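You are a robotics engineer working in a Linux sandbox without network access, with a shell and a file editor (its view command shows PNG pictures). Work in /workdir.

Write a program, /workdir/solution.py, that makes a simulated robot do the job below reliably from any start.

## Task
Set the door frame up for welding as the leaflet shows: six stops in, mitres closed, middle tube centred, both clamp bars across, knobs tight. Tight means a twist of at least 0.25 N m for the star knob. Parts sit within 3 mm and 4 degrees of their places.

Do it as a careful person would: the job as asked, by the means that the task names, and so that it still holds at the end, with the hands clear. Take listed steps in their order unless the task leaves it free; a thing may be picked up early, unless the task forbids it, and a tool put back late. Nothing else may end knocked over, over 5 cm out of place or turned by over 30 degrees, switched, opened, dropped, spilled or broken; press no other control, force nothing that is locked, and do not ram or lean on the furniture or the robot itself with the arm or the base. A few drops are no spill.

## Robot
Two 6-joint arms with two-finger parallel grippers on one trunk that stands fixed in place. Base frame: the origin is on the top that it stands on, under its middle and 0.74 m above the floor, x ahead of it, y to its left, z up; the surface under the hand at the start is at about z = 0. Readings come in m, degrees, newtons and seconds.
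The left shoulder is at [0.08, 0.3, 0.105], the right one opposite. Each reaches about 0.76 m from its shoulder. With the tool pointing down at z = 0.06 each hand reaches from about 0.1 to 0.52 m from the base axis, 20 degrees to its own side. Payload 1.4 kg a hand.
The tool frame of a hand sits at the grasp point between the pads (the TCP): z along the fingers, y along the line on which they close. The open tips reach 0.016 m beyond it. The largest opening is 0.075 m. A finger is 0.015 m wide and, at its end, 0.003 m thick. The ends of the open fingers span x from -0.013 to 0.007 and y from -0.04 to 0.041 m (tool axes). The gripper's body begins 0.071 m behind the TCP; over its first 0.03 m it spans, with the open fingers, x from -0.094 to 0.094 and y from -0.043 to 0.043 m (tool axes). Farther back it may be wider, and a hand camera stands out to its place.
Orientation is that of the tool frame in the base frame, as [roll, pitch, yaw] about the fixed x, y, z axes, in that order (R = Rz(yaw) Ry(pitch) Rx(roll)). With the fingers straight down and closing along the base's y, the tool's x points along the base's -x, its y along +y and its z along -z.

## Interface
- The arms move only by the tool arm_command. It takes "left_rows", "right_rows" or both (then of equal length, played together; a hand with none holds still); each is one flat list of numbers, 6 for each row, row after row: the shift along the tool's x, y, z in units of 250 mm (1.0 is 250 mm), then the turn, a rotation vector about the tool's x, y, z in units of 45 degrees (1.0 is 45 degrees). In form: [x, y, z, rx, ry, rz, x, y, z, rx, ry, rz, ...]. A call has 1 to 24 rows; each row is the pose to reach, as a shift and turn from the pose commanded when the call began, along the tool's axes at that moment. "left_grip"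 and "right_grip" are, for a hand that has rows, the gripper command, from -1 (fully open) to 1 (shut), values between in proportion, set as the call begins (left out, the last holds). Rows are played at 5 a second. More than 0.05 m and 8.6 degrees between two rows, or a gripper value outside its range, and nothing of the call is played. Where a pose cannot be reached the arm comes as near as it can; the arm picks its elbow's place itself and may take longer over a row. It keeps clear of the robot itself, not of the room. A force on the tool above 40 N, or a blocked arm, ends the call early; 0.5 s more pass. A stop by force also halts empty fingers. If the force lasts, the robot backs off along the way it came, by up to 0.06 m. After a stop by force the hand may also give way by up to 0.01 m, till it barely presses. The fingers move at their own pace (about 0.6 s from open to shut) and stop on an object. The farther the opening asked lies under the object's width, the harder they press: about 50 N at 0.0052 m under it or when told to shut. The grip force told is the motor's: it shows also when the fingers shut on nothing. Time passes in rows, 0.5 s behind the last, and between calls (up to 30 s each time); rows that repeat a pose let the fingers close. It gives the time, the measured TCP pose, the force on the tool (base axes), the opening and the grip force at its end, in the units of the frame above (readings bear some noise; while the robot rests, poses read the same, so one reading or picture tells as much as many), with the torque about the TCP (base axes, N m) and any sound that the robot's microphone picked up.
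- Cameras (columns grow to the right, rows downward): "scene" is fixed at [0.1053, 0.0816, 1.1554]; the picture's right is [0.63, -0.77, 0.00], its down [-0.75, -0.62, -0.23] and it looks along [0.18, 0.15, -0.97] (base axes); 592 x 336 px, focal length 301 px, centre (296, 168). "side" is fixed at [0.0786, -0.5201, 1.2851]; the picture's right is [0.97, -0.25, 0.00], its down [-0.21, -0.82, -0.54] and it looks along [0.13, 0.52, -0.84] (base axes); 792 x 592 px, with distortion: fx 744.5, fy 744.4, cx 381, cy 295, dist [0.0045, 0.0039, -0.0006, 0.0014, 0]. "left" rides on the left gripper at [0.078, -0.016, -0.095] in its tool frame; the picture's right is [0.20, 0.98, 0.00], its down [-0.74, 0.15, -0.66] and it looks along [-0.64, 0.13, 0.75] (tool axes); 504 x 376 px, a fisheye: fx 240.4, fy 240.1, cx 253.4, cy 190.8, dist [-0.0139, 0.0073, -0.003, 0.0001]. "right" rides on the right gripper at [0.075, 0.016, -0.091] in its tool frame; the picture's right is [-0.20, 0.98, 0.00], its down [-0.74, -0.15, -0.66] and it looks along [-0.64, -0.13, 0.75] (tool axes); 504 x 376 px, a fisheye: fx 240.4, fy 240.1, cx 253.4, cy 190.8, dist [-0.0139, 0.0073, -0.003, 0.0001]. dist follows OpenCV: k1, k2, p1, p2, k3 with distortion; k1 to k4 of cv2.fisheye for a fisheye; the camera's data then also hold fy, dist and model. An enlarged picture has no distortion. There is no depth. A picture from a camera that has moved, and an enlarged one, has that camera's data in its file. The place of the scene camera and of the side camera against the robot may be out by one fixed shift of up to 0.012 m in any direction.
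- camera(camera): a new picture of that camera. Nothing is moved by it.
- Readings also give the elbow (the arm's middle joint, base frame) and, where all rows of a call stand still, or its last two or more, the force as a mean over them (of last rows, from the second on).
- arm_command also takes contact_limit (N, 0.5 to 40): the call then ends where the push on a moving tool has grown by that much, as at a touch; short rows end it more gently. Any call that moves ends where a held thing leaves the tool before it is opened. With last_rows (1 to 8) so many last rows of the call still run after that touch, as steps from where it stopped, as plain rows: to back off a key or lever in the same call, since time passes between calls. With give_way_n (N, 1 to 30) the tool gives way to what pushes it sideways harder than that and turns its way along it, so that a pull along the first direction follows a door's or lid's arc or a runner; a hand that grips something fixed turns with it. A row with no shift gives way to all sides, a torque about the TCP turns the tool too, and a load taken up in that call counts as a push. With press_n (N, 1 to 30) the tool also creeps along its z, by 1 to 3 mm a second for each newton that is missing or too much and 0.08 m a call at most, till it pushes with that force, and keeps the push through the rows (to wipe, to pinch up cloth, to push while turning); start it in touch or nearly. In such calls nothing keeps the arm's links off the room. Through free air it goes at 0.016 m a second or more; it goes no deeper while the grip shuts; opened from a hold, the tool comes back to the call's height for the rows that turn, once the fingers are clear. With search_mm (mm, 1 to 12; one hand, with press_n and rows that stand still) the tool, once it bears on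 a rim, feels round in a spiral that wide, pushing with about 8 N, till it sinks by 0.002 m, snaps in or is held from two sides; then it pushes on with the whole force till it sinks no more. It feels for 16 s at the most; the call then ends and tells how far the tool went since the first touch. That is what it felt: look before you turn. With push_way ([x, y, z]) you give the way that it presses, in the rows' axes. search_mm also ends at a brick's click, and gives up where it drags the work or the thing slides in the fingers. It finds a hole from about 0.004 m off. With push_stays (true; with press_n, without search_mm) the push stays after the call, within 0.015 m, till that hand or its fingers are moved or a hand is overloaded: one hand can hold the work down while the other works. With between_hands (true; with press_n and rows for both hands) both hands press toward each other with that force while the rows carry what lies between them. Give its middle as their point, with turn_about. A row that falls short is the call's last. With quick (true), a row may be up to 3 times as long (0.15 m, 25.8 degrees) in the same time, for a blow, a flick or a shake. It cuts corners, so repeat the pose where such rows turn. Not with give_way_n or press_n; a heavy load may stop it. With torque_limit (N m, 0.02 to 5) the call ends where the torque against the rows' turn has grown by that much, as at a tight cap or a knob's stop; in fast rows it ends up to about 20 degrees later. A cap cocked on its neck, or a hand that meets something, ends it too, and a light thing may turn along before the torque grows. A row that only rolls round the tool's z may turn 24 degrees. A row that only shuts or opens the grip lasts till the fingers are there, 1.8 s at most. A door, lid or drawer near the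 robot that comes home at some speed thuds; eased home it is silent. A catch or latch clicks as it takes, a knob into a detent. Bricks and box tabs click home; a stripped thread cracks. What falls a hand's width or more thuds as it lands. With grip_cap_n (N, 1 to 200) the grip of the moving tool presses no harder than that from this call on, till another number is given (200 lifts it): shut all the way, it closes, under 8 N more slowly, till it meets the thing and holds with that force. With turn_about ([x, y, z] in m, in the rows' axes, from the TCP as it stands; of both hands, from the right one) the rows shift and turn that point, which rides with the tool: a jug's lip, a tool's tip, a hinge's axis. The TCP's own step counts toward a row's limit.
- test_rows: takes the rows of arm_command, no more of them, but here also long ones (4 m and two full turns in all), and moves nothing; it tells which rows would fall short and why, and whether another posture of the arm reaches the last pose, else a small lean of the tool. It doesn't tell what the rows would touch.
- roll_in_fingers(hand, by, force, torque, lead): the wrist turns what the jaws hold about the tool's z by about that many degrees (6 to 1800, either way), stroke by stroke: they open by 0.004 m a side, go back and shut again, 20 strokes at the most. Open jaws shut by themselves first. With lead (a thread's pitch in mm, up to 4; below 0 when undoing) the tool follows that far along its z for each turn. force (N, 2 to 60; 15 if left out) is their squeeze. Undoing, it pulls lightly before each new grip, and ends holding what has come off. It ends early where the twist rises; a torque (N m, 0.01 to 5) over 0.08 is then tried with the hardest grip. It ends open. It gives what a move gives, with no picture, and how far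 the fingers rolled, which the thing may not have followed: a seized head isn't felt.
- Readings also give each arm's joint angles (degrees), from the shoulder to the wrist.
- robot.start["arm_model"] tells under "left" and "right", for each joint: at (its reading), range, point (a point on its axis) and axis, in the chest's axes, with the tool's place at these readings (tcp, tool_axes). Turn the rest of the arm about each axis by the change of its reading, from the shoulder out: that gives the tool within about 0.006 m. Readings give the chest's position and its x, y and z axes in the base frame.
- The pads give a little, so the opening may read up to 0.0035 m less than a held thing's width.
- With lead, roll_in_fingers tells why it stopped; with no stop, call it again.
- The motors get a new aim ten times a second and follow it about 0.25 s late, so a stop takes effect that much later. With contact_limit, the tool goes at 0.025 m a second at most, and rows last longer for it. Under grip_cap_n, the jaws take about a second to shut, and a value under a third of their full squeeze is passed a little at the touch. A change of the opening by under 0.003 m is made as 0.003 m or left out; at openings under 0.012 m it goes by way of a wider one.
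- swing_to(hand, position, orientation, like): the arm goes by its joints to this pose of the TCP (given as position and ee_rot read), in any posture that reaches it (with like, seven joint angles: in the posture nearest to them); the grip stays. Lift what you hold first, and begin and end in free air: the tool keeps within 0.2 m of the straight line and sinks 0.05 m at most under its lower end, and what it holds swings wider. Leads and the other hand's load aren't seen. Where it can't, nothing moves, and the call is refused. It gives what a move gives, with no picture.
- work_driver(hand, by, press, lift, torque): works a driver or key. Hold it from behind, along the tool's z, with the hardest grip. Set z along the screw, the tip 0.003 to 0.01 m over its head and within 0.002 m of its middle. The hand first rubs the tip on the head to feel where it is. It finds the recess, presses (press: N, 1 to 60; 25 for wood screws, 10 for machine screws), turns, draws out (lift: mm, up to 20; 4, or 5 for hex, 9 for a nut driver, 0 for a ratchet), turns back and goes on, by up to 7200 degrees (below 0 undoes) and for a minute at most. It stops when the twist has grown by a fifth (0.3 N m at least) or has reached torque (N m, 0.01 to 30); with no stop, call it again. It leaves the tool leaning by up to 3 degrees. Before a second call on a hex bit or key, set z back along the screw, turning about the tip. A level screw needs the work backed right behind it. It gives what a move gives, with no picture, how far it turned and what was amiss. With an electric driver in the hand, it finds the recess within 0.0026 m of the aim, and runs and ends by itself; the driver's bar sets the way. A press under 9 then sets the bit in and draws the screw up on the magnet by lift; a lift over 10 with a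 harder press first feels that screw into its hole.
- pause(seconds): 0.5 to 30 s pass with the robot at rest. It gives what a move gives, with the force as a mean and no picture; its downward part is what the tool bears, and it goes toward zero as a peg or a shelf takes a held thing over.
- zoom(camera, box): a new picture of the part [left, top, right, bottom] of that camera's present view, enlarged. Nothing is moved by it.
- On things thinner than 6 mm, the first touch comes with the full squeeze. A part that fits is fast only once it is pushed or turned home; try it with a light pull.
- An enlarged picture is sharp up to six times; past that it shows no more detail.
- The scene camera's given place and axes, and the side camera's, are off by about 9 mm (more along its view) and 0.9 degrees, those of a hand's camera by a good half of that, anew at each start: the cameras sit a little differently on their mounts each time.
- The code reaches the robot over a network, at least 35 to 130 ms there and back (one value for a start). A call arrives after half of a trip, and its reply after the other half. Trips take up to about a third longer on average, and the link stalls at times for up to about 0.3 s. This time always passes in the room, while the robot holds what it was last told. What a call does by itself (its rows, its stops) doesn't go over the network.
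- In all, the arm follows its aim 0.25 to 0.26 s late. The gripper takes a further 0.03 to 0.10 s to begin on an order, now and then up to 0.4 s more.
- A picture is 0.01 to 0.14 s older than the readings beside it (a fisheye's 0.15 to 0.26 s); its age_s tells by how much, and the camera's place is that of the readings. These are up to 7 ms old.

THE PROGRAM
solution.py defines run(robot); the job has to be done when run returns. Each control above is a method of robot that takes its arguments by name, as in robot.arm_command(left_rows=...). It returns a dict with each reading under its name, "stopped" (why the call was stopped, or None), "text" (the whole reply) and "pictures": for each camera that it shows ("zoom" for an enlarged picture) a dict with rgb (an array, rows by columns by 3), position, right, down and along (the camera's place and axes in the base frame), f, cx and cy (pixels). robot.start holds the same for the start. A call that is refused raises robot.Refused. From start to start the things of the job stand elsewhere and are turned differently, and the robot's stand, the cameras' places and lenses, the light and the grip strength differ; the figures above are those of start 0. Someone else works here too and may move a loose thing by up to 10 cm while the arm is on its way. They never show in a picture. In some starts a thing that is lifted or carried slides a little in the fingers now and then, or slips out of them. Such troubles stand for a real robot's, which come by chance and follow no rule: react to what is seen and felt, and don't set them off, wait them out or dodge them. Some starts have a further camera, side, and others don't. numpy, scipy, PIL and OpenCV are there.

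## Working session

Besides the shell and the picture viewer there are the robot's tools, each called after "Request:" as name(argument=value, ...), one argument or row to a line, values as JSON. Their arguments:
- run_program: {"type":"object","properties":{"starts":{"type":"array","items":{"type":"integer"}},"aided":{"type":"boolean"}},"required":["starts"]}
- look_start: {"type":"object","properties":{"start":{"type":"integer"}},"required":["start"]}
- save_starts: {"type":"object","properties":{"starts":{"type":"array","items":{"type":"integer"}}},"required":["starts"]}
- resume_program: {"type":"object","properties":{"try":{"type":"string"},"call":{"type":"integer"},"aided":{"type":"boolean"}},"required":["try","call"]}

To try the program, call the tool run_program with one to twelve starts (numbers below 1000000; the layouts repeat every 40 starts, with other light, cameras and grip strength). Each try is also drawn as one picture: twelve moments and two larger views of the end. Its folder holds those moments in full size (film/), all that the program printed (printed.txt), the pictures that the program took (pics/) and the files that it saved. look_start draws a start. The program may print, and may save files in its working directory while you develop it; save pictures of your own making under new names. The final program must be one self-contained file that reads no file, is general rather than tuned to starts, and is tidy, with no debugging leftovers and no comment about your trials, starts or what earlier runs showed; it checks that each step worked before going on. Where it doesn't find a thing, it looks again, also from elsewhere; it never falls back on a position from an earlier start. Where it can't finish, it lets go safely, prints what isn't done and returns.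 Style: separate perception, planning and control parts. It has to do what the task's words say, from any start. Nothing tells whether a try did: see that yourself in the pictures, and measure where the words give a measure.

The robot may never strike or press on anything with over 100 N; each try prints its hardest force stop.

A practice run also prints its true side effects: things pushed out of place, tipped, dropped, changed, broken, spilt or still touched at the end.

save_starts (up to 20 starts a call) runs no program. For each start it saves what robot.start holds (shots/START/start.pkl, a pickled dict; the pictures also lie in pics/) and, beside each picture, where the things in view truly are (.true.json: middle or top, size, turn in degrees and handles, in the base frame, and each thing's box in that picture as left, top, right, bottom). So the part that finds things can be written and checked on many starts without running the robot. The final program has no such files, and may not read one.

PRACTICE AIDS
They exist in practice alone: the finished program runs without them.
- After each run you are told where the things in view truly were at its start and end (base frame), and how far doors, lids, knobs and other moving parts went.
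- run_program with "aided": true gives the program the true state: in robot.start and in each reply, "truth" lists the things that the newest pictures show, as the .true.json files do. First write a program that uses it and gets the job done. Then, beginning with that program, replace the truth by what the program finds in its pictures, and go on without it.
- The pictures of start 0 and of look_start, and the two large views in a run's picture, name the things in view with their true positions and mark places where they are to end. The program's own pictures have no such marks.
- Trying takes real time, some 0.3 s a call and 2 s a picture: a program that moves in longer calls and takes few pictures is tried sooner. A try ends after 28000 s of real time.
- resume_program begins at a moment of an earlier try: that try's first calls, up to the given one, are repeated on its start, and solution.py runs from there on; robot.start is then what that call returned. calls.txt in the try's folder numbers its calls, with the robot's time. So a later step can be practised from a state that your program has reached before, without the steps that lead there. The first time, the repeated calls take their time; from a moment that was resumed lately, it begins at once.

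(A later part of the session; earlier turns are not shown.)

```bash
cd /workdir && cat src/30_view.py src/31_fit.py src/32_plate.py
```

```text
# ======================================================================================
# Perception
# ======================================================================================

class View:
    """A picture with its camera. The pose's x is the picture's right, y its down, z its view."""

    def __init__(self, picture, camera=None):
        self.picture, self.rgb = picture, picture['rgb']
        axes = np.stack([picture['right'], picture['down'], picture['along']], 1)
        self.given = pose(picture['position'], Rotation.from_matrix(axes).as_matrix())
        self.camera = self.given if camera is None else camera
        self.focal = np.array([picture['f'], picture.get('fy', picture['f'])])
        self.centre = np.array([picture['cx'], picture['cy']]) - 0.5
        self.size = np.array(self.rgb.shape[1::-1])
        self.fisheye = picture['dist'] if picture.get('model') == 'fisheye' else None

    @property
    def eye(self):
        return self.camera[:3, 3]

    def tones(self):
        """Brightness and two colour differences, against the picture's usual brightness."""
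        rgb = cv2.GaussianBlur(self.rgb.astype(np.float32), (0, 0), 0.8) / (np.median(self.rgb) + 10)
        return (rgb @ np.array([[1, 3, 2], [1, -3, 2], [1, 0, -4]]) / 3).astype(np.float32)

    def _bend(self, angle):
        return np.polyval(np.r_[self.fisheye[::-1], 1], angle ** 2)

    def pixels(self, points):
        local = (points - self.eye) @ self.camera[:3, :3]
        if self.fisheye is None:
            flat = local[..., :2] / np.maximum(local[..., 2:], 1e-3)
        else:
            angle = np.arctan2(norm(local[..., :2]), local[..., 2])
            flat = unit(local[..., :2]) * (angle * self._bend(angle))[..., None]
        return self.centre + self.focal * flat

    def rays(self, pixels):
        flat = (np.asarray(pixels, float) - self.centre) / self.focal
        if self.fisheye is None:
            return unit(at_height(flat, 1)) @ self.camera[:3, :3].T
        angle = norm(flat)
        for _ in range(3):
            angle = norm(flat) / self._bend(angle)
        local = np.concatenate([unit(flat) * np.sin(angle)[..., None], np.cos(angle)[..., None]], -1)
        return local @ self.camera[:3, :3].T

    def on_level(self, pixels, z):
        """Where the pixels' rays meet the level z."""
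        rays = self.rays(pixels)
        return self.eye + rays * ((z - self.eye[2]) / np.minimum(rays[..., 2:], -1e-3))

    def shows(self, pixels, border=2):
        return ((pixels >= border) & (pixels <= self.size - 1 - border)).all(-1)

    def pixel_size(self, points):
        return norm(points - self.eye) / self.focal[0]


def sample(image, pixels):
    """Image values at pixels (rows x columns x 2)."""
    pixels = pixels.astype(np.float32)
    return cv2.remap(image, pixels[..., 0], pixels[..., 1], cv2.INTER_LINEAR, borderMode=cv2.BORDER_REPLICATE)


def robust_solve(misses, spread, scale, rounds):
    """Gauss-Newton fit of unknowns with given spreads that plays down misses over scale.

    The function misses sets the unknowns as it goes. Returns its last result.
    """
    spread = np.asarray(spread, float)
    x, left = np.zeros(len(spread)), misses(0 * spread)
    for index in range(rounds):
        if index < 4:
            J = np.stack([misses(x + step) - left for step in np.diag(spread * 1e-3)], 1) * 1e3
        weight = 1 / (1 + (left / (scale * (20 if index == 0 else 1))) ** 2)
        x = x - spread * np.linalg.solve(J.T @ (J * weight[:, None]) + np.eye(len(x)), J.T @ (weight * left) + x / spread)
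        left = misses(x)
    return left


def stitch(whole, tiles, scale):
    """One large picture from enlarged tiles of a camera's picture, evened out in brightness."""
    size = np.array(whole['rgb'].shape[1::-1]) * scale
    big = dict(whole, f=whole['f'] * scale, cx=whole['cx'] * scale, cy=whole['cy'] * scale)
    coarse = cv2.resize(whole['rgb'], tuple(size))
    big['rgb'] = coarse.copy()
    for tile in tiles:
        ratio = big['f'] / tile['f']
        move = np.array([[ratio, 0, big['cx'] - 0.5 - ratio * (tile['cx'] - 0.5)],
                         [0, ratio, big['cy'] - 0.5 - ratio * (tile['cy'] - 0.5)]])
        placed = cv2.warpAffine(tile['rgb'], move, tuple(size), borderMode=cv2.BORDER_REPLICATE)
        covered = cv2.warpAffine(np.ones(tile['rgb'].shape[:2], np.uint8), move, tuple(size), flags=cv2.INTER_NEAREST) > 0
        gain = coarse[covered].mean(0) / placed[covered].mean(0)
        big['rgb'][covered] = np.minimum(placed[covered] * gain, 255)
    return big


# ---- fitting shapes to edges

def visible_marks(body, view, others):
    """Places and directions of the body's edge marks that a view should show."""
    marks = body.shape.edges_seen_from(apply(inverse(body.pose), view.eye[None])[0])
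    points, ways = apply(body.pose, marks[:, 0]), marks[:, 1] @ body.pose[:3, :3].T
    keep = view.shows(view.pixels(points), 4)
    for other in [body, *others]:
        if keep.any() and other.may_hide(view.eye, body):
            keep[keep] = ~other.hides(view.eye, points[keep])
    return points[keep], ways[keep]


def unhidden(body, views, others):
    """The share of a body's edges in the views that other bodies leave free."""
    free, whole = (sum(len(visible_marks(body, view, some)[0]) for view in views) for some in (others, ()))
    return free / max(whole, 1)


def edges_across(view, points, ways, reach):
    """Looks for edges on lines across marks. Returns the lines' directions, and offsets and strengths along them."""
    pixels = view.pixels(points)
    along = unit(view.pixels(points + 0.1 * MM * ways) - pixels)
    across = along[:, ::-1] * [1, -1]
    offsets = np.arange(-reach - 1.0, reach + 2)
    lines = pixels[:, None] + offsets[:, None] * across[:, None]
    left, middle, right = (sample(view.tones, lines + side * along[:, None]) for side in (-1.5, 0, 1.5))
    slope = norm(np.gradient(left + middle + right, axis=1)) / 3
    before, here, after = slope[:, :-2], slope[:, 1:-1], slope[:, 2:]
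    clean = np.maximum(here - norm(right - left)[:, 1:-1] / 3, 0)
    strength = clean ** 2 / (clean ** 2 + 0.025 ** 2) * (here > before) * (here >= after) * view.shows(lines[:, 1:-1])
    exact = offsets[1:-1] + np.clip(0.5 * (before - after) / np.minimum(before + after - 2 * here, -1e-9), -0.5, 0.5)
    return across, exact, strength


def fit_body(body, views, spread, others=(), axes=np.eye(3), searches=1):
    """Moves a body until its edges lie on those in the views.

    spread holds how far it may be out (m and degrees) along and about the given axes. Without
    searches it only snaps to edges near by. Returns the pose and the share of marks that found an edge.
    """
    spread = np.r_[spread[:3], np.radians(spread[3:])]
    frame = pose(body.position, axes)
    start = inverse(frame) @ body.pose

    def placed(x):
        return frame @ small_move(x * spread) @ start

    def measure(x, wide=False):
        """Edges on lines across the marks, and how the marks shift along these lines with the unknowns."""
        moved = Body(body.shape, placed(x))
        seen = [(view, *visible_marks(moved, view, others)) for view in views]
        seen = [entry for entry in seen if len(entry[1])]
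        if sum(len(points) for _, points, _ in seen) < 12:
            raise Trouble('too little shows')
        nudged = np.array([placed(x + step) for step in 0.01 * np.eye(6)]) @ inverse(moved.pose)
        shifts = np.concatenate([view.pixels(apply(nudged, points)) - view.pixels(points) for view, points, _ in seen], 1) / 0.01
        swing = np.median(np.sqrt((shifts ** 2).sum((0, 2)) / 2))
        reach = int(np.clip(3.5 * swing, 8, 120)) if wide else 8
        across, offsets, strength = map(np.concatenate, zip(*(edges_across(*entry, reach) for entry in seen)))
        J = (shifts * across).sum(-1).T
        return J, worth_of_marks(J), offsets, strength, swing

    def refined(x):
        for blurs in ((3, 2, 1.5), (1.5, 1.2, 1, 1)):
            x, share = snap(x, blurs, *measure(x)[:4])
        return x, share

    try:
        guesses = [np.zeros(6)]
        if searches:
            guesses = best_guesses(searches, *measure(guesses[0], wide=True))
        x, share = max(map(refined, guesses), key=lambda fit: fit[1] - 0.004 * fit[0] @ fit[0])
    except Trouble:
        return body.pose, 0.0
    return placed(x), share


def worth_of_marks(J):
    """Weights that let the few marks at a long thing's ends count against the many along its sides."""
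    worth = np.ones(len(J))
    for _ in range(2):
        leverage = (J @ np.linalg.inv(J.T @ (J * worth[:, None]) + 30 * np.eye(6)) * J).sum(1)
        worth = np.clip(leverage / (leverage.mean() + 1e-12), 0.25, 4)
    return worth / worth.mean()


def best_guesses(searches, J, worth, offsets, strength, swing):
    """Random searches, narrowing in, for unlike moves that lay many marks on edges."""
    rng, reach = np.random.default_rng(0), offsets.shape[1] // 2
    few = np.searchsorted(np.cumsum(worth), (np.arange(250) + 0.5) * worth.sum() / 250)
    J, strength, found = J[few], strength[few], []
    scatters = (1.3, 0.45, 0.15, 0.05)
    nearness = []
    for scatter in scatters:
        blur = max(0.22 * scatter * swing, 1.2)
        steps = np.arange(-int(2 * blur), int(2 * blur) + 1)
        nearness.append(grey_dilation(strength, structure=-(steps[None] / (2 * blur)) ** 2))
    for _ in range(searches):
        guesses = np.zeros((1, 6))
        for count, scatter, near in zip((4000, 1500, 1000, 600), scatters, nearness):
            guesses = np.r_[guesses, guesses[rng.integers(len(guesses), size=count)] + scatter * rng.normal(size=(count, 6))]
            places = np.clip((guesses @ J.T).round().astype(int) + reach, 0, 2 * reach)
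            score = near[np.arange(len(J)), places].mean(1) - 0.004 * (guesses ** 2).sum(1)
            for earlier in found:
                score -= 0.3 * (abs((guesses - earlier) @ J.T).mean(1) < 2)
            guesses = guesses[np.argsort(-score)[:count // 60]]
        found.append(guesses[0])
    return found


def snap(x, blurs, J, worth, offsets, strength):
    """Pulls each mark to the edges near it, by least squares. Returns the unknowns and the share of marks on an edge."""
    step = np.zeros(6)
    for blur in np.repeat(blurs, 3):
        pull = strength * np.exp(-0.5 * ((offsets - (J @ step)[:, None]) / blur) ** 2)
        total = pull.sum(1)
        weight = worth * total / (total + 0.3) / (blur ** 2 * 4)
        aim = (pull * offsets).sum(1) / (total + 1e-9)
        step = np.linalg.solve(J.T @ (J * weight[:, None]) + np.eye(6), J.T @ (weight * aim) - x)
    return x + step, (worth * (strength * (abs(offsets - (J @ step)[:, None]) < 1.5)).max(1)).mean()


# ---- the plate and the rack

def dark_spots(view, z):
    """Pixels at the middles of dark round spots that have the size of a plate hole on the level z."""
    light = cv2.GaussianBlur(view.rgb.max(2).astype(np.float32), (0, 0), 0.8)
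    span = int(0.03 * view.focal[0] / max(view.eye[2] - z, 0.1)) | 1
    around = cv2.morphologyEx(light, cv2.MORPH_CLOSE, np.ones((span, span), np.uint8))
    outlines, _ = cv2.findContours((light < 0.55 * around).astype(np.uint8), cv2.RETR_LIST, cv2.CHAIN_APPROX_NONE)
    spots = []
    for outline in (o[:, 0] for o in outlines if len(o) >= 10):
        points = view.on_level(outline, z)
        middle = (points.min(0) + points.max(0)) / 2
        radius = norm(points - middle)
        if 4.5 * MM < radius.mean() < 11 * MM and radius.std() < 0.17 * radius.mean() and view.shows(outline).all():
            spots.append(view.pixels(middle))
    return np.array(spots).reshape(-1, 2)


def nearest(points, holes):
    distance = norm(points[:, None, :2] - holes[:, :2])
    return distance.argmin(1), distance.min(1)


def find_holes(points, holes):
    """The pose at which most of a pattern of holes falls on the points, or None. Its x points away from the robot."""
    gaps, best, found = points[:, None] - points, 0.6 * len(holes), None
    for i, j in np.argwhere(abs(norm(gaps) - norm(holes[1] - holes[0])) < 2.5 * MM)[:60]:
        for quarter in (0, 90):
            yaw = (heading(gaps[i, j]) + quarter + 90) % 180 - 90
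            for place in pose(points[i]) @ turn(Z, yaw) @ pose(-holes):
                score = np.maximum(1 - (nearest(apply(place, holes), points)[1] / (9 * MM)) ** 4, 0).sum()
                if score > best:
                    best, found = score, place
    return found


def find_drilled(view, shape, holes, level, others=()):
    """The plate or the rack, found by its holes and fitted by its edges; None if it does not show."""
    points = view.on_level(dark_spots(view, level), level)
    place = find_holes(points[clearance(points - MM * Z, others) > 0] if len(points) else points, holes)
    if place is None:
        return None
    place, share = fit_body(Body(shape, place), [view], [3 * MM, 3 * MM, 0, 0, 0, 1.5], others)
    return Body(shape, place) if share > 0.35 else None


def align_on_plate(views, world, shift, swing, others=(), searches=0):
    """Corrects the views' common camera by the plate's edges. Returns the correction and the share of edges found."""
    place, share = fit_body(world.plate, views, [shift] * 3 + [swing] * 3,
                            [*world.bodies(world.plate), *others], searches=searches)
    fix = world.plate.pose @ inverse(place)
    for view in views:
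        view.camera = fix @ view.camera
    return fix, share


def match_holes(view, plate):
    """Turns and shifts a hand camera that may be several degrees out until the holes it sees fit the plate."""
    spots, start, holes = dark_spots(view, PLATE_TOP), view.camera, apply(plate, HOLES)
    points = view.on_level(spots, PLATE_TOP)
    near = nearest(points, holes)[1] < 0.04
    spots, points = spots[near], points[near]
    best, found = 7, None
    for seed in np.argsort(norm(points - view.eye))[:3]:
        for hole in holes[norm(holes - points[seed]) < 0.055]:
            camera = view.camera = pose(hole - points[seed]) @ start
            for reach, tolerance in ((0.08, 0.016), (0.13, 0.012), (0.5, 0.008), (0.5, 0.004)):
                seen = view.on_level(spots, PLATE_TOP)
                index, distance = nearest(seen, holes)
                good = (distance < tolerance) & (norm(seen - hole) < reach)

                def misses(x):
                    view.camera = camera @ small_move(x)
                    return (view.pixels(holes[index[good]]) - spots[good]).ravel()

                robust_solve(misses, [0.01] * 3 + [0.06] * 3, 3, rounds=3)
                camera = view.camera
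            score = good.sum() - 20 * norm(camera[:3, 3] - start[:3, 3])
            if score > best:
                best, found = score, camera
    view.camera = start if found is None else found
    return found is not None


def calibrate(model, sightings, rest):
    """Fits an arm's joint zeros, its foot and its camera's mount to where its camera was seen to be.

    A sighting holds joint angles and the camera's pose. The TCP is taken to be nearly
    as read at the joint angles rest. Returns the usual miss, in spreads.
    """
    q, cameras = map(np.array, zip(*sightings))
    mount = model.mount

    def misses(x):
        model.zero, model.foot, model.mount = x[:6], pose(x[6:9]), mount @ small_move(x[9:])
        errors = as_step(inverse(model.tool(q) @ model.mount) @ cameras) / np.repeat([0.8 * MM, np.radians(0.2)], 3)
        return np.r_[errors.ravel(), (model.tool(rest) - tool_pose(model.hand, rest))[:3, 3] / 0.015]

    spread = [1, 0.7, 0.8, 2.5, 2, 2] + [0.015] * 3 + [3.5 * MM] * 3 + [np.radians(0.4)] * 3
    return np.median(abs(robust_solve(misses, spread, 2.5, rounds=12)))
```

```bash
cd /workdir && cat src/34_survey.py dev/debug.py; cat b.sh r.sh ls.sh tp.sh dev/rl.py
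```

```text
# ---- finding things on the table

def ramp(values, start, end):
    return np.clip((values - start) / (end - start), 0, 1).astype(np.float32)


class TableMap:
    """A view laid flat on a level just over the table, with its colours told apart against the wood's."""
    CELL, LEVEL = 2 * MM, 0.02
    LOW, HIGH = np.array([-0.1, -1.05]), np.array([0.95, 1.05])

    def __init__(self, view, table, slant=65):
        self.view = view
        xs, ys = (np.arange(low, high, self.CELL) for low, high in zip(self.LOW, self.HIGH))
        self.points = at_height(lattice(xs, ys), self.LEVEL).reshape(len(xs), len(ys), 3)
        pixels = view.pixels(self.points)
        self.seen = view.shows(pixels) & (angle_between(view.eye - self.points, Z) < slant)
        tone = np.log(sample(cv2.GaussianBlur(view.rgb.astype(np.float32), (0, 0), 0.8), pixels) + 8)
        tone = tone @ np.array([[1, 0, 1 / 3], [-1, 1, 1 / 3], [0, -1, 1 / 3]], np.float32)
        self.on_table = self.inside(table) & self.seen
        usual = np.median(tone[self.on_table], 0) if self.on_table.any() else 0
        self.red, self.yellow, self.light = np.moveaxis(tone - usual, -1, 0)
        self.wood = self.seen & (abs(self.red) < 0.07) & (abs(self.yellow) < 0.1)

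    def inside(self, outline):
        cells = np.clip((outline[:, :2] - self.LOW) / self.CELL, -1e4, 1e4)[:, ::-1].round().astype(np.int32)
        return cv2.fillConvexPoly(np.zeros(self.seen.shape, np.uint8), cv2.convexHull(cells), 1) > 0

    def covered_by(self, bodies):
        """The cells that show the bodies."""
        eye, covered = self.view.eye, np.zeros_like(self.seen)
        for body in bodies:
            for solid in body.shape.solids:
                rays = apply(body.pose, solid.corners) - eye
                covered |= self.inside(eye + rays * (self.LEVEL - eye[2]) / np.minimum(rays[:, 2:], -0.02))
        return covered

    def colour(self, name, plate):
        """How much each cell has of a colour. Steel and dark things on the plate show only by their brightness."""
        if name == 'brass':
            return ramp(self.yellow, 0.08, 0.22)
        if name == 'red':
            return ramp(self.red, 0.15, 0.3)
        grey, on_plate = ramp(self.yellow, -0.08, -0.17) * ramp(self.red, 0.05, -0.03), self.covered_by([plate])
        lighter = self.light - (np.median(self.light[on_plate & self.seen]) if (on_plate & self.seen).any() else 0)
        if name == 'steel':
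            return grey * np.where(on_plate, ramp(lighter, 0.05, 0.25), ramp(self.light, -0.45, -0.15))
        return grey * np.where(on_plate, ramp(lighter, -0.08, -0.25), ramp(self.light, 0.05, -0.15))

    def colour_of(self, part, world, others):
        """How much of its kind's colour shows at a part's place, where no higher part covers it."""
        higher = [other for other in world.parts if other.position[2] > part.position[2] + 5 * MM]
        cells = self.covered_by([part]) & ~self.covered_by([*others, *higher]) & self.seen
        return np.percentile(self.colour(part.kind.colour, world.plate)[cells], 60) if cells.any() else 0

    def match(self, values, patches, yaws):
        """Correlates cell values with weighted oblongs at several yaws. Returns the best score and yaw of each cell."""
        half = int(max(abs(outline).max() for outline, _ in patches) * 1.1 / self.CELL) + 12
        scores = np.full(values.shape, -1, np.float32)
        best = np.zeros_like(scores)
        for yaw in yaws:
            kernel = np.zeros((2 * half + 1, 2 * half + 1), np.float32)
            for outline, weight in patches:
                corners = (apply(turn(Z, yaw), at_height(outline, 0))[:, 1::-1] / self.CELL + half) * 16
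                patch = cv2.fillConvexPoly(0 * kernel, corners.round().astype(np.int32), 1, shift=4)
                kernel += weight * patch / patch.sum()
            score = cv2.filter2D(values, -1, kernel, borderType=cv2.BORDER_CONSTANT)
            best, scores = np.where(score > scores, yaw, best), np.maximum(score, scores)
        return scores, best


def find_table(flat, plate):
    """The outline of the wood round the plate."""
    wood = cv2.morphologyEx(flat.wood.astype(np.uint8), cv2.MORPH_OPEN, np.ones((9, 9), np.uint8))
    _, labels = cv2.connectedComponents(wood)
    near = (norm(flat.points - plate.position) < 0.35) & (wood > 0)
    cells = np.isin(labels, np.flatnonzero(np.bincount(labels[near]) > 1000))
    points = flat.view.on_level(flat.view.pixels(flat.points[cells]), 0)
    return cv2.convexHull(points[:, :2].astype(np.float32))[:, 0].astype(float)


def find_leaflet(flat, world):
    """The leaflet, by the lower edge of its board on the wood; None if it does not show."""
    paper = np.where(flat.covered_by(world.bodies()) | ~flat.seen, 0.3, ~flat.wood).astype(np.float32)
    patches = [(oblong(5, 45, -200, 200), 1), (oblong(-30, -15, -200, 200), -0.4),
               (oblong(-15, 10, 220, 240), -0.3), (oblong(-15, 10, -240, -220), -0.3)]
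    scores, yaws = flat.match(paper, [(outline * MM, weight) for outline, weight in patches], np.arange(-40, 41, 2.5))
    cell = np.unravel_index((scores * flat.on_table * (flat.points[..., 0] > 0.3)).argmax(), scores.shape)
    leaflet = Body(LEAFLET, pose(at_height(flat.points[cell][:2], 0)) @ turn(Z, yaws[cell]))
    leaflet.pose, _ = fit_body(leaflet, [flat.view], [8 * MM, 8 * MM, 0, 0, 0, 1.5], world.bodies())
    return leaflet if scores[cell] > 0.55 else None


def identify(kind, views, point, yaw, world, others):
    """Tries each way that a part may lie at a point seen in the views. Returns the best part and its share of edges."""
    eye, level = views[0].eye, world.level_under(point)
    best, found = 0, (None, 0)
    for index, (rest, turns) in enumerate(kind.rests):
        spot = eye + (point - eye) * (level + rest[2, 3] + 6 * MM - eye[2]) / (point[2] - eye[2])
        for extra in turns:
            part = Part(kind, pose([spot[0], spot[1], level]) @ turn(Z, yaw + extra) @ rest)
            swing = 10 if len(turns) > 2 else 2.5 * (kind is not STOP)
            part.pose, share = fit_body(part, views, [4 * MM, 4 * MM, 0.5 * MM, 0, 0, swing], others)
            score = (share - 0.25) * unhidden(part, views, others) - 0.05 * bool(index)
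            if score > best:
                best, found = score, (part, share)
    return found


def find_parts(flat, world, kind, count, others, enlarge):
    """Up to count parts of a kind that are not yet in the world, the surest first.

    The function enlarge gives sharper views of some points.
    """
    free = flat.on_table & ~flat.covered_by([*others, *world.bodies(world.plate)])
    values = flat.colour(kind.colour, world.plate) * free
    x, y = kind.patch / 2 - MM
    gap, rim = (12 * MM if x > y else 5 * MM), 5 * MM
    patches = [(oblong(-x, x, -y, y), 1), (oblong(x + gap, x + gap + rim, -y, y), -0.35),
               (oblong(-x - gap - rim, -x - gap, -y, y), -0.35),
               (oblong(-x, x, y + rim, y + 2 * rim), -0.25), (oblong(-x, x, -y - 2 * rim, -y - rim), -0.25)]
    scores, yaws = flat.match(values, patches, np.arange(0, 180, 4) if x > y else (0, 45))
    found = []
    for _ in range(count + 3):
        cell = np.unravel_index(scores.argmax(), scores.shape)
        if scores[cell] < 0.25:
            break
        around = oblong(-x - 2 * y, x + 2 * y, -2 * y, 2 * y) if x > y else ring(2 * y)
        around = apply(pose(flat.points[cell]) @ turn(Z, yaws[cell]), at_height(around, 0))
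        part, share = identify(kind, enlarge(around), flat.points[cell], yaws[cell], world, [*others, *world.bodies()])
        if share > 0.4 and clearance(part.position, world.parts) > 5 * MM:
            found.append((share + scores[cell], part))
        scores[flat.inside(around)] = 0
    return [part for _, part in sorted(found, key=lambda entry: -entry[0])[:count]]


def find_furniture(view):
    """The world without its loose parts; corrects the view's camera by the plate. None if the plate does not show."""
    plate = find_drilled(view, PLATE, HOLES, PLATE_TOP)
    if plate is None:
        return None
    world = World(plate.pose)
    align_on_plate([view], world, 0.01, 0.6, searches=1)
    world.rack = find_drilled(view, RACK, RACK_HOLES, RACK_TOP, [world.plate])
    world.table = find_table(TableMap(view, world.table), world.plate)
    world.leaflet = find_leaflet(TableMap(view, world.table), world)
    world.wall = Body(WALL, pose(world.table[:, 0].max() * X))
    return world


def check_seats(views, flat, world, others):
    """Measures how the parts sit in their seats, forgets those that are gone and notes those that have come."""
    align_on_plate(views, world, 1 * MM, 0.05, others)
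    for kind, seats in STEPS:
        known = {part.seat: part for part in world.of_kind(kind)}
        spread = {STOP: [MM, MM, 0, 0, 0, 0], KNOB: [MM, MM, 3 * MM, 0, 0, 15]}.get(kind, [2 * MM, 2 * MM, 0, 0, 0, 1.5])
        for name in seats:
            if name not in known and len(world.of_kind(kind)) == len(seats):
                continue
            seat = world.seat_pose(kind, name)
            part = known.get(name) or Part(kind, seat)
            around = [*others, *world.bodies(part)]
            place, share = fit_body(part, views, spread, around, seat[:3, :3])
            colour = flat.colour_of(Part(kind, place), world, others)
            if name not in known and share > 0.5 and colour > 0.5:
                part.seat = name
                world.parts.append(part)
            elif name in known and share + colour < 0.75 and unhidden(part, views, around) > 0.3:
                world.parts.remove(part)
            if share > 0.4:
                part.pose = place if kind is not STOP else seat


def update_parts(view, world, others, enlarge):
    """Forgets the parts that are no longer where they were, and looks for all that are missing."""
    for part in world.loose():
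        around = [*others, *world.bodies(part)]
        if unhidden(part, [view], around) > 0.5:
            part.pose, share = fit_body(part, [view], [1.5 * MM, 1.5 * MM, 0, 0, 0, 1.5], around)
            if share < 0.42:
                world.parts.remove(part)
    flat = TableMap(view, world.table)
    if world.settings or world.failures:
        frame = apply(world.plate.pose, at_height(oblong(-0.088, 0.088, -0.138, 0.138), 0.015))
        check_seats(enlarge(frame), flat, world, others)
    for kind, seats in STEPS:
        missing = len(seats) - len(world.of_kind(kind))
        if missing > 0:
            world.parts += [part for part in find_parts(flat, world, kind, missing, others, enlarge)
                            if sum(norm(part.position - place) < 0.01 for place in world.empty_places) < 2]


# ---- development hooks
import pickle, time, traceback, builtins
np.set_printoptions(linewidth=200, suppress=True, precision=2)
_LOG = open('log.txt', 'w'); _S = dict(n=0, depth=0, t=0., calls=0, job=None, ims=[], sheet=0)
def log(*a):
    builtins.print('%5.0f %4d' % (_S['t'], _S['calls']), ' ' * _S['depth'], *a, file=_LOG, flush=True)
def print(*a):
    log('PRINT', *a); builtins.print(*a); _S['prints'] = _S.get('prints', 0) + 1
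    if _S['prints'] > _S.get('maxprints', 12): raise SystemExit
def _st(T):
    s = as_step(T); return np.r_[s[:3] * 1e3, np.degrees(s[3:])].round(1)
def _wrap(cls, name, before=None, after=None):
    f = getattr(cls, name)
    def g(self, *a, **k):
        if before: log(name, before(self, *a, **k))
        _S['depth'] += 1
        try: r = f(self, *a, **k)
        finally: _S['depth'] -= 1
        if after: log(name, '->', after(self, r, *a, **k))
        return r
    setattr(cls, name, g)
def _overlay(view, body, others, size=300):
    P = view.pixels(visible_marks(body, view, others)[0]); k = size / view.size.max()
    im = np.zeros((size, size, 3), np.uint8); r = cv2.resize(view.rgb[:, :, ::-1], None, fx=k, fy=k, interpolation=cv2.INTER_AREA); im[:r.shape[0], :r.shape[1]] = r[:size, :size]
    for p in (P + .5) * k - .5: cv2.circle(im, tuple((p * 16).round().astype(int).tolist()), 8, (0, 0, 255), -1, cv2.LINE_AA, 4)
    return im
def _flush():
    ims = _S['ims']
    if not ims: return
    ims += [ims[0] * 0] * (-len(ims) % 5)
    cv2.imwrite('sheet%02d.jpg' % _S['sheet'], np.vstack([np.hstack(ims[i:i + 5]) for i in range(0, len(ims), 5)])); _S['sheet'] += 1; _S['ims'] = []
_fit = fit_body
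def fit_body(body, views, spread, others=(), *a, **k):
    p, s = _fit(body, views, spread, others, *a, **k); _S['share'] = s
    if views[0].size.max() < 600 and _S.get('ready') and not _S.get('quiet'):
        name = getattr(getattr(body, 'kind', None), 'name', 'plate'); _S['n'] += 1
        log('fit#%d' % _S['n'], name, 'share %.2f' % s, 'moved', np.r_[(p[:3, 3] - body.position) * 1e3, _st(p @ inverse(body.pose))[3:]].round(1))
        im = _overlay(views[0], Body(body.shape, p), others); cv2.putText(im, '%d %.2f' % (_S['n'], s), (3, 14), 0, .5, (255, 0, 0), 2); _S['ims'].append(im)
        if len(_S['ims']) == 20: _flush()
    return p, s
def _take_after(self, reply, f=Arm._take):
    f(self, reply); _S['t'] = reply.get('time', 0)
    if reply.get('stopped'): log('STOPPED', reply['stopped'])
    for line in reply.get('text', '').split('\n'):
        if 'sound' in line or 'heard' in line: log('SOUND', line[:200])
Arm._take = _take_after
def _err(arm, T): return 'err', np.r_[(arm.tool - T)[:3, 3] * 1e3, _st(arm.tool @ inverse(T))[3:]].round(1), 'F', arm.reply[arm.hand + '_force']
def _fmt(t): return ' '.join(map(str, t))
_wrap(Arm, 'move_to', after=lambda s, r, T, *a, **k: _fmt(_err(s, T)))
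_wrap(Arm, 'settle', after=lambda s, r, T, *a, **k: _fmt((r, *_err(s, T))))
_wrap(Arm, 'set_opening', after=lambda s, r, o, *a, **k: '%.1f w %.1f' % (o * 1e3, s.width * 1e3))
def _h(s, h): return '%s %s %s at %s lean %d gap %d q %s' % (h.hand, h.site.kind.name, h.site.seat, (h.at[:3, 3] * 1e3).round(), angle_between(h.tool[:3, 2], -Z), round((h.opening - h.width) * 1e3), s.models[h.hand].solve(h.tool).round())
_wrap(Job, 'move', before=lambda s, a, b: _h(s, a) + ' ==> ' + _h(s, b))
_wrap(Job, 'sink', before=lambda *a: '', after=lambda s, r, *a: r)
def _parts(s, *a): return ' '.join('%s%s%s' % (p.kind.name.replace(' ', '')[:5], (p.position * 1e3).round().astype(int).tolist(), '+' if p.seat else '') for p in s.world.parts) + ' n=%d' % len(s.world.parts)
def _seated(s):
    out = []
    for p in s.world.parts:
        if p.seat and p.kind is not STOP:
            seat = s.world.seat_pose(p.kind, p.seat); T = p.pose @ p.kind.twins; T = T[(T[:, :3, 0] @ seat[:3, 0]).argmax()]
            e = np.r_[(inverse(s.world.plate.pose) @ T)[:2, 3] * 1e3, _st(inverse(seat) @ T)[5]]
            out.append('%s(%.1f %.1f %.1f|%.1f)' % (p.kind.name[:3], *e, misfit(p.kind, p.pose, seat) * 1e3))
    return ' '.join(out)
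def _loose(s): return ' '.join('%s%s' % (p.kind.name.replace(' ', '')[:5], (p.position * 1e3).round().astype(int).tolist()) for p in s.world.parts if not p.seat)
def _surveyed(s, r):
    now = _loose(s); before = _S.get('loose', ''); _S['loose'] = now
    new = ' '.join(x for x in now.replace(', ', ',').split() if x not in before.replace(', ', ',').split())
    _save(s)
    return 'n=%d new: %s seated: %s' % (len(s.world.parts), new, _seated(s))
_wrap(Job, 'survey', after=_surveyed)
_KINDS = {k.name: k for k, _ in STEPS}
def _save(job, extra=None):
    w = job.world; fix = lambda d: {k: v for k, v in d.items() if isinstance(v, (np.ndarray, float, int, str, type(None)))}
    st = dict(extra=extra, scene=job.camera.eye.camera, settings={(k.name, n): v for (k, n), v in w.settings.items()}, more=dict(tight=w.tight, failures=w.failures, empty_places=w.empty_places), table=w.table, furn={n: getattr(w, n) and getattr(w, n).pose for n in ('plate', 'rack', 'leaflet', 'wall')},
              parts=[(p.kind.name, fix(vars(p))) for p in w.parts], pics={n: dict(v.picture, rgb=v.rgb.shape) for n, v in [('scene', job.camera.eye)] + [(h, a.eye) for h, a in job.arms.items()]},
              arms={h: (fix(vars(a)), fix(vars(a.model)), a.load and w.parts.index(a.load)) for h, a in job.arms.items()})
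    pickle.dump(st, open('ck_%d.pkl' % _S['calls'], 'wb'))
def _restore(robot, blob, calls):
    import base64; st = pickle.loads(base64.b64decode(blob)); _S.update(calls=calls, ready=1)
    start = dict(robot.start); start['pictures'] = {n: dict(p, rgb=np.zeros(p['rgb'], np.uint8)) for n, p in st['pics'].items()}
    for h in HANDS:
        for k, v in (('_position', [.4, 0, .1]), ('_ee_rot', [180, 0, 180]), ('_width', 0), ('_ft_torque', [0, 0, 0]), ('_joint angles', [0] * 7)): start.setdefault(h + k, v)
    robot.start = start; job = Job(robot); job.camera = FixedCamera(robot, 'scene'); job.camera.eye.camera = st['scene']; w = job.world = World(st['furn']['plate']); w.table = st['table']
    vars(w).update(st['more']); w.settings.update({(_KINDS[k], n): v for (k, n), v in st['settings'].items()})
    for n, shape in (('rack', RACK), ('leaflet', LEAFLET), ('wall', WALL)):
        if st['furn'][n] is not None: setattr(w, n, Body(shape, st['furn'][n]))
    for name, d in st['parts']: w.parts.append(Part(_KINDS[name], d['pose'])); vars(w.parts[-1]).update(d)
    for h, (a, m, load) in st['arms'].items():
        arm = job.arms[h]; vars(arm).update(a); vars(arm.model).update(m); arm.load = None if load is None else w.parts[load]
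    return job, st['extra']
_so = Job.screw_on
def _screw(self, arm, hold):
    _save(self, dict(hand=hold.hand, at=hold.at, grasp=hold.grasp, width=hold.width, opening=hold.opening)); log('screw_on', arm.q, _st(inverse(hold.at) @ arm.load_pose)); return _so(self, arm, hold)
Job.screw_on = _screw
_DATA = []
_pl = Arm._send
def _play(self, commands, **k):
    r0, c0 = self.read, self.command
    try: _pl(self, commands, **k)
    finally: _DATA.append((self.hand, self.load and self.load.kind.name, _S.get('in'), r0, c0, self.read, self.command, self.way.copy(), np.array(commands)[-3:]))
Arm._send = _play
def _tag(name):
    f = getattr(Arm, name)
    def g(self, *a, **k):
        _S['in'] = name + ('' if k.get('free', True) else '!')
        try: return f(self, *a, **k)
        finally: _S['in'] = None
    setattr(Arm, name, g)
_tag('follow'); _tag('nudge')
_wrap(Job, 'get_ready', after=lambda s, r: (_S.update(ready=1), _fmt((s.world.plate.position, _parts(s))))[1])
_wrap(Job, 'stroke', after=lambda s, r, arm, axis, tool: _fmt((r, 'angle %.0f twist %.2f w %.1f' % (arm.angle_about(axis, tool), arm.twist, arm.width * 1e3))))
_wrap(Job, 'rake', before=lambda s, r: _fmt((r.hand, r.part.kind.name, (r.start[:3, 3] * 1e3).round(), (r.end[:3, 3] * 1e3).round())))
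_wrap(Job, 'grip_in_seat', before=lambda *a: '')
_wrap(Job, 'search', before=lambda s, k: k.name)
_TN = dict(zip((k for k, _ in STEPS), ('round stop', 'long frame tube', 'short frame tube', 'middle tube', 'clamp bar', 'star knob')))
def _versus(job, part, T):
    if not _S.get('truth'): return ''
    P = job.world.plate; true_plate = np.r_[(P.position[:2] / .05).round() * .05, PLATE_TOP]; L = inverse(P.pose) @ T
    c = [(norm(t['centre'] - true_plate - L[:3, 3]), t) for t in _S['truth'] if t['name'] == _TN[part.kind]]
    if not c: return ''
    t = min(c, key=lambda e: e[0])[1]; d = t['centre'] - true_plate - L[:3, 3]
    return d * 1e3, (t['yaw'] - heading(L[:3, 0]) + 45) % 90 - 45, L
def _guided(job, r, arm, at, slack):
    v = _versus(job, arm.load, arm.load_pose)
    if not v: return ''
    Rt = (inverse(job.world.plate.pose) @ arm.tool)[:3, :3]
    return 'TRUTH %s %s true-believed %s yaw %.1f tool %s at %s lean %d' % (arm.hand, arm.load.kind.name.replace(' ', '_'), v[0].round(1), v[1], (v[0] @ Rt).round(1), (v[2][:3, 3] * 1e3).round(1), angle_between(arm.tool[:3, 2], -Z))
_wrap(Job, 'guide', after=_guided)
_co = TableMap.colour_of
def _colour_of(self, part, *a):
    c = _co(self, part, *a); _S.setdefault('seatc', []).append('%s%.0f/%.0f' % (part.kind.name[0], 100 * _S['share'], 100 * c)); return c
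TableMap.colour_of = _colour_of
_up = update_parts
def update_parts(*a):
    _S.update(quiet=1, seatc=[]); _up(*a); _S['quiet'] = 0; log('seats', *_S['seatc'])
_cal = calibrate
def calibrate(model, sightings, rest):
    e = _cal(model, sightings, rest); log('calibrate', model.hand, len(sightings), '%.2f' % e, model.zero, model.foot[:3, 3] * 1e3); return e
class _Robot:
    def __init__(self, r): self._r = r
    def __getattr__(self, n):
        v = getattr(self._r, n)
        if n in ('start', 'Refused'): return v
        def g(*a, **k):
            _S['calls'] += 1; r = v(*a, **k)
            if r.get('pictures'): _S['truth'] = r.get('truth'); _S['pic'] = r['pictures']
            return r
        return g
_run = run
def run(robot):
    t0 = time.time()
    try: globals().get('_resume', _run)(_Robot(robot))
    except SystemExit: log('exit')
    except Exception: log(traceback.format_exc()); builtins.print(traceback.format_exc()[-600:])
    log('END real %.0f cpu %.0f' % (time.time() - t0, time.process_time())); _flush(); pickle.dump(_DATA, open('moves.pkl', 'wb'))
#!/bin/sh
cat src/*.py dev/debug.py "$@" > solution.py && python3 -m py_compile solution.py && wc -l solution.py
#!/bin/sh
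# r.sh RUNDIR CALL [script with def _body(job, extra)]
python3 - "$@" > tmp/resume.py <<'PY'
import sys,base64
print('_BLOB = %r' % base64.b64encode(open('%s/ck_%s.pkl' % (sys.argv[1], sys.argv[2]), 'rb').read()))
print(open(sys.argv[3]).read() if len(sys.argv) > 3 else 'def _body(job, extra): job.work()')
print('def _resume(robot): _body(*_restore(robot, _BLOB, %s))' % sys.argv[2])
PY
./b.sh tmp/resume.py
#!/bin/sh
# condensed log: ls.sh RUNDIR
grep -E " move | rake |PRINT|sink ->|survey|STOPPED|SOUND|END|calibrate|Error|search|stroke -> True|grip_in_seat|File" $1/log.txt | sed -E 's/ q \[[^]]*\]//g; s/new:.*seated://; s/ +/ /g; s/lean/L/g; s/ gap 16//g; s/None at//g' | cut -c1-${2:-170}
#!/bin/sh
cd /workdir; python3 dev/tplan.py $(seq 0 2 38) > tmp/pa0.txt 2>&1 &
python3 dev/tplan.py $(seq 1 2 39) > tmp/pa1.txt 2>&1; wait; cat tmp/pa0.txt tmp/pa1.txt | sort -n > tmp/plan_all.txt
grep -E "FAIL|NOPATH|RAKE|MISS|Error|line" tmp/plan_all.txt | sed -E 's/ [slhmk][LR][0-9]+\/[0-9]+( |$)/ /g; s/ [slhmk][LR][0-9]+\/[0-9]+( |$)/ /g' | cut -c1-220
exec(open('/workdir/dev/lib.py').read())
import json,time,os
def pic(run,f):
    d=json.load(open(f'/workdir/runs/{run}/pics/{f}.json'));d['rgb']=cv2.imread(f'/workdir/runs/{run}/pics/{f}.png')[:,:,::-1].copy();return d
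def names(run): return sorted((os.path.basename(f)[:-5] for f in glob.glob(f'/workdir/runs/{run}/pics/*.json') if 'true' not in f),key=lambda n:int(n.split('_')[0]))
def first_overview(run):
    N=names(run);i=[k for k,n in enumerate(N) if n.endswith('scene') and not n.startswith('000')][0]
    return View(stitch(pic(run,N[i]),[pic(run,n) for n in N[i+1:i+10]],3))
_KINDS={k.name:k for k,_ in STEPS}
def load_ck(run,call):
    st=pickle.load(open(f'/workdir/runs/{run}/ck_{call}.pkl','rb'));w=World(st['furn']['plate']);w.table=st['table']
    for n,shape in (('rack',RACK),('leaflet',LEAFLET),('wall',WALL)):
        if st['furn'][n] is not None: setattr(w,n,Body(shape,st['furn'][n]))
    for name,d in st['parts']: w.parts.append(Part(_KINDS[name],d['pose'])); vars(w.parts[-1]).update(d)
    vars(w).update(st['more']); w.settings.update({(_KINDS[k], n): v for (k, n), v in st['settings'].items()})
    ms={}
    for h,(a,m,load) in st['arms'].items(): ms[h]=ArmModel(h,None); vars(ms[h]).update(m)
    return w,ms,st
def overview_before(run,call,camera):
    N=names(run);C=[l.split() for l in open(f'/workdir/runs/{run}/calls.txt')];C=[c for c in C if c and c[0].isdigit() and c[3] in('camera','zoom')]
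    N=[n for n in N if not n.startswith('000')];M={int(c[0]):n for c,n in zip(C,N)}
    k=max(c for c,n in M.items() if n.endswith('scene') and c<=call)
    return View(stitch(pic(run,M[k]),[pic(run,M[k+i]) for i in range(1,10)],3),camera),M
```

```bash
cd /workdir && ./ls.sh runs/026_start1 | head -60; ls tmp | head -80; cat tmp/b2.py
```

```text
 58 38 calibrate left 10 0.60 [ 1.62 -0.07 0.13 -1.55 2.84 -2.8 ] [-12.85 -9.25 -1.47]
 109 63 calibrate right 10 0.54 [-0.56 0.08 0.23 -0.7 1.73 1.55] [-19.17 -3.79 -1.22]
 117 110 survey -> n=15 
 117 110 move left stop  [174. 110. 21.] L 0 ==> left stop B1 at [268. 117. 30.] L 0
 181 143 sink -> True
 192 160 survey -> n=15 
 192 160 move right stop  [ 176. -212. 20.] L 0 ==> right stop E1 at [265. -33. 30.] L 0
 209 168 STOPPED stopped in row 6 (right hand): the held thing left the tool; the commanded pose is now the measured one
 209 168 PRINT Looking again: stopped in row 6 (right hand): the held thing left the tool; the commanded pose is now the measured one.
 219 184 survey -> n=15 
 219 184 move right stop  [ 181. -208. 20.] L 0 ==> right stop E1 at [265. -33. 30.] L 0
 260 210 sink -> True
 272 227 survey -> n=15 
 272 227 move right stop  [ 165. -390. 20.] L 0 ==> right stop F2 at [314. -84. 30.] L 0
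 308 252 sink -> True
 320 269 survey -> n=15 
 320 269 move right stop  [ 358. -385. 20.] L 5 ==> right stop E4 at [415. -36. 30.] L 5
 358 294 sink -> True
 374 312 survey -> n=15 
 374 312 move right stop  [ 162. -256. 20.] L 25 ==> right stop B4 at [418. 114. 30.] L 25
 401 329 PRINT Looking again: the fingers missed a stop.
 410 347 survey -> n=15 
 410 347 move right stop  [ 303. -156. 12.] L 0 ==> right stop  [ 140. -120. 12.] L 0
 459 385 survey -> n=15 
 459 385 move left stop  [ 142. -121. 12.] L 45 ==> left stop B4 at [418. 114. 30.] L 45
 515 420 sink -> True
 527 437 survey -> n=15 
 527 437 move right stop  [ 136. -286. 12.] L 15 gap 11 ==> right stop  [ 200. -180. 12.] L 0
 554 453 PRINT Looking again: the fingers missed a stop.
 563 469 survey -> n=15 
 563 469 move right stop  [ 136. -286. 12.] L 15 gap 11 ==> right stop  [ 200. -180. 12.] L 0
 592 487 STOPPED stopped in row 6 (right hand): the held thing left the tool; the commanded pose is now the measured one
 592 487 PRINT Looking again: stopped in row 6 (right hand): the held thing left the tool; the commanded pose is now the measured one.
 602 504 survey -> n=15 
 602 504 move right stop  [ 149. -289. 12.] L 15 gap 11 ==> right stop  [ 200. -180. 12.] L 0
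 644 535 survey -> n=15 
 644 535 move left stop  [ 200. -176. 12.] L 35 ==> left stop A3 at [369. 165. 30.] L 55
 685 560 PRINT Looking again: the fingers missed a stop.
 690 577 survey -> n=15 
 690 577 move left stop  [ 200. -175. 12.] L 35 ==> left stop A3 at [369. 165. 30.] L 55
 747 611 STOPPED stopped in row 4 (left hand): the arm was blocked (hand on something outside); the commanded pose is now the measured one
 763 620 PRINT Looking again: stopped in row 4 (left hand): the arm was blocked (hand on something outside); the commanded pose is now the measured one.
 777 638 survey -> n=15 
 777 638 move left stop  [ 182. -176. 12.] L 45 ==> left stop  [140. 480. 20.] L 45
 815 663 PRINT Looking again: the fingers missed a stop.
 830 680 survey -> n=15 
 830 680 move left stop  [ 182. -176. 12.] L 35 ==> left stop A3 at [369. 165. 30.] L 55
 874 705 PRINT Looking again: the fingers missed a stop.
 888 722 survey -> n=15 
 888 722 move left stop  [ 182. -176. 12.] L 45 ==> left stop  [140. 480. 20.] L 45
 917 739 PRINT Looking again: the fingers missed a stop.
 932 756 survey -> n=15 
 932 756 move left stop  [ 182. -176. 12.] L 35 ==> left stop A3 at [369. 165. 30.] L 55
 978 781 PRINT Looking again: the fingers missed a stop.
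 992 798 survey -> n=15 
 992 798 move left stop  [ 182. -176. 12.] L 45 ==> left stop  [140. 480. 20.] L 45
 1032 823 PRINT Looking again: the fingers missed a stop.
 1047 828 PRINT Not done: no stop at A3; no long tube at row 4; no long tube at row 1; no short tube at column A; no short tube at column F; no middle tube at the middle;
 1047 828 END real 538 cpu 74
a.jpg
a.png
b.png
b1.py
b2.py
bench.pkl
cal1.pkl
cal2.pkl
calviews.pkl
calviews2.pkl
fit.py
fits.pkl
grid.py
hyst.pkl
log.txt
m0.png
m1.png
mont.py
o.py
o0.png
o1.png
p1.txt
p2.txt
pa0.txt
pa1.txt
plan_all.txt
plates.json
plates.py
reg.pkl
resume.py
s1.py
s2.py
s3.py
s4.py
s5.py
s6.py
self.npz
self.pkl
selfF.npy
sk.py
src_v1
t.py
t2.py
t28.py
t35.py
t35b.py
t4.py
tnp.py
tr.py
truth.txt
v1.py
v2.py
v3.py
v4.py
v5.py
v6.py
v7.py
import re
def _resume(robot):
    job = Job(robot); out = []; rng = np.random.default_rng(int(robot.start['left_position'][0] * 1e4))
    for arm in job.arms.values():
        arm.anchor(); arm.follow([TUCKED, np.r_[PARKED[0], TUCKED[1:]], PARKED]); arm.anchor()
    FixedCamera(robot, 'scene').overview()
    for hand, arm in job.arms.items():
        arm.follow([np.r_[PARKED[0], TUCKED[1:]], TUCKED]); arm.anchor(); m = arm.model; bodies = [POLE, *trunks(job.models, hand)]
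        for opening in (0.04, 0.056):
            arm.set_opening(opening); n = 0; skin = hand_shape(hand, round(opening / MM)).skin[::3]
            while n < 700:
                p = rng.uniform([0.0, -0.55, 0.015], [0.42, 0.3, 0.1]) * [1, HANDS[hand], 1]; yaw = rng.uniform(0, 360)
                T = pose(p) @ turn(turn(Z, yaw)[:3, 0], 62 * rng.uniform() ** 1.3) @ turn(Z, rng.uniform(0, 360)) @ TOOL_DOWN
                q = m.solve(T)
                if joint_room(q, 6) < 2.5: continue
                c = min(clearance(apply(T, skin), bodies, .1).min(), clearance(m.links(q), bodies, .15).min() - LINK_RADIUS)
                if c < -0.005 or (c > 0.06 and rng.uniform() > .06): continue
                hi = m.solve(raised(T, .09)); hi = hi if joint_room(hi, 3) > 1 else q + 0.3 * (TUCKED - q) * [0, 1, 1, 1, 1, 0]
                Q = np.r_[np.linspace(arm.command, hi, 13)[1:], np.linspace(hi, q, 13)[1:]]
                rows = as_step(inverse(tool_pose(hand, arm.command)) @ tool_pose(hand, Q)) / np.repeat([0.25, np.pi / 4], 3)
                try: t = robot.test_rows(**{hand + '_rows': rows.ravel().tolist()})['text']
                except robot.Refused as e: t = 'REFUSED ' + str(e)
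                out.append((hand, opening, Q, t)); n += 1
        arm.follow([np.r_[PARKED[0], TUCKED[1:]], PARKED]); arm.anchor()
    pickle.dump(out, open('self.pkl', 'wb'))
```

```bash
cd /workdir && grep -n "" runs/026_start35/log.txt | grep -B14 -A6 "missed a star" | cut -c1-200 | head -90
```

```text
511: 1584 1251   set_opening -> 0.0 w 38.0
512: 1594 1254   stroke -> False angle 114 twist 0.04 w 37.8
513: 1595 1255   set_opening -> 54.0 w 53.8
514: 1604 1261   settle -> False err [ 1.1  1.4  7.6  0.7  6.5 19.3] F [-2.2, -0.9, -0.9]
515: 1606 1262   set_opening -> 0.0 w 39.1
516: 1614 1265   stroke -> False angle 77 twist 0.05 w 39.1
517: 1615 1266   set_opening -> 54.0 w 54.0
518: 1622 1272   settle -> False err [-5.3  9.3  9.2  1.8 14.  15.4] F [0.5, -0.4, 0.2]
519: 1624 1273   set_opening -> 0.0 w 35.6
520: 1631 1276   stroke -> False angle 58 twist 0.16 w 35.5
521: 1633 1277   set_opening -> 54.0 w 54.5
522: 1640 1283   settle -> False err [-19.2   7.3  -5.   -0.4  15.7  -2.6] F [-1.5, -0.1, -0.9]
523: 1642 1284   set_opening -> 0.0 w 0.0
524: 1643 1285   set_opening -> 52.0 w 52.4
525: 1643 1285  PRINT Looking again: the fingers missed a star knob.
526: 1655 1302   seats s80/100 s86/100 s86/100 s77/100 s75/100 s81/100 l77/100 l74/100 s80/100 s78/100 m77/100 c78/100 c85/100 s63/66
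527: 1655 1302  survey -> n=15 new:  seated: lon(53.3 0.6 0.1|1.0) lon(-53.0 -0.0 0.0|0.4) sho(-0.7 101.8 -0.2|0.7) sho(0.2 -102.6 0.4|1.0) mid(-0.2 0.0 0.3|0.3) cla(0.7 49.6 -0.6|1.1) cla(-0.4 -50.1 
528: 1655 1302  move right star knob None at [ 331. -206.   73.] lean 0 gap 16 q [ 10.  11. 101.  70.  89.  82.] ==> right star knob the right stud at [ 331. -205.   71.] lean 0 gap 16 q [ 26.   9. 10
529: 1655 1302   grip_in_seat 
530: 1658 1303    set_opening -> 52.0 w 52.4
531: 1668 1307    fit#128 plate share 0.71 moved [-0.7  0.4 -0.6  0.1  0.   0.2]
--
543: 1728 1345    STOPPED stopped in row 13 (right hand): the torque grew by the amount asked; the commanded pose is now the measured one
544: 1735 1348   stroke -> False angle 118 twist 0.09 w 37.3
545: 1737 1349   set_opening -> 54.0 w 54.2
546: 1746 1355   settle -> False err [-0.2 -0.4 -0.7 -0.9  2.8  5. ] F [-1.5, 1.1, -0.7]
547: 1748 1356   set_opening -> 0.0 w 38.0
548: 1759 1359   stroke -> False angle 116 twist 0.09 w 37.4
549: 1760 1360   set_opening -> 54.0 w 53.5
550: 1770 1366   settle -> False err [ 1.2  5.2 11.6  0.4  7.8 15.8] F [-1.3, -1.3, 0.1]
551: 1772 1367   set_opening -> 0.0 w 38.5
552: 1782 1370   stroke -> False angle 115 twist 0.05 w 38.3
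553: 1784 1371   set_opening -> 54.0 w 54.4
554: 1794 1377   settle -> False err [ 1.1  2.3 13.7 -0.7  7.9 15.7] F [-0.6, -0.1, 0.3]
555: 1796 1378   set_opening -> 0.0 w 0.0
556: 1798 1379   set_opening -> 52.0 w 51.7
557: 1798 1379  PRINT Looking again: the fingers missed a star knob.
558: 1809 1396   seats s81/100 s85/100 s86/100 s78/100 s75/100 s81/100 l78/100 l75/100 s81/100 s77/100 m79/100 c76/100 c86/100 s64/68
559: 1809 1396  survey -> n=15 new:  seated: lon(53.3 0.6 0.1|1.0) lon(-53.0 -0.0 0.0|0.4) sho(-0.7 101.8 -0.1|0.7) sho(0.2 -102.6 0.4|1.1) mid(-0.2 0.0 0.3|0.3) cla(0.8 49.6 -0.6|1.1) cla(-0.4 -50.1 
560: 1809 1396  move right star knob None at [ 331. -205.   71.] lean 0 gap 16 q [ 26.  12. 100.  70.  89. -77.] ==> right star knob the right stud at [ 331. -205.   71.] lean 0 gap 16 q [ 26.   9. 10
561: 1809 1396   grip_in_seat 
562: 1812 1397    set_opening -> 52.0 w 51.7
563: 1822 1401    fit#129 plate share 0.70 moved [-0.5  0.3 -0.8  0.   0.1  0.2]
```

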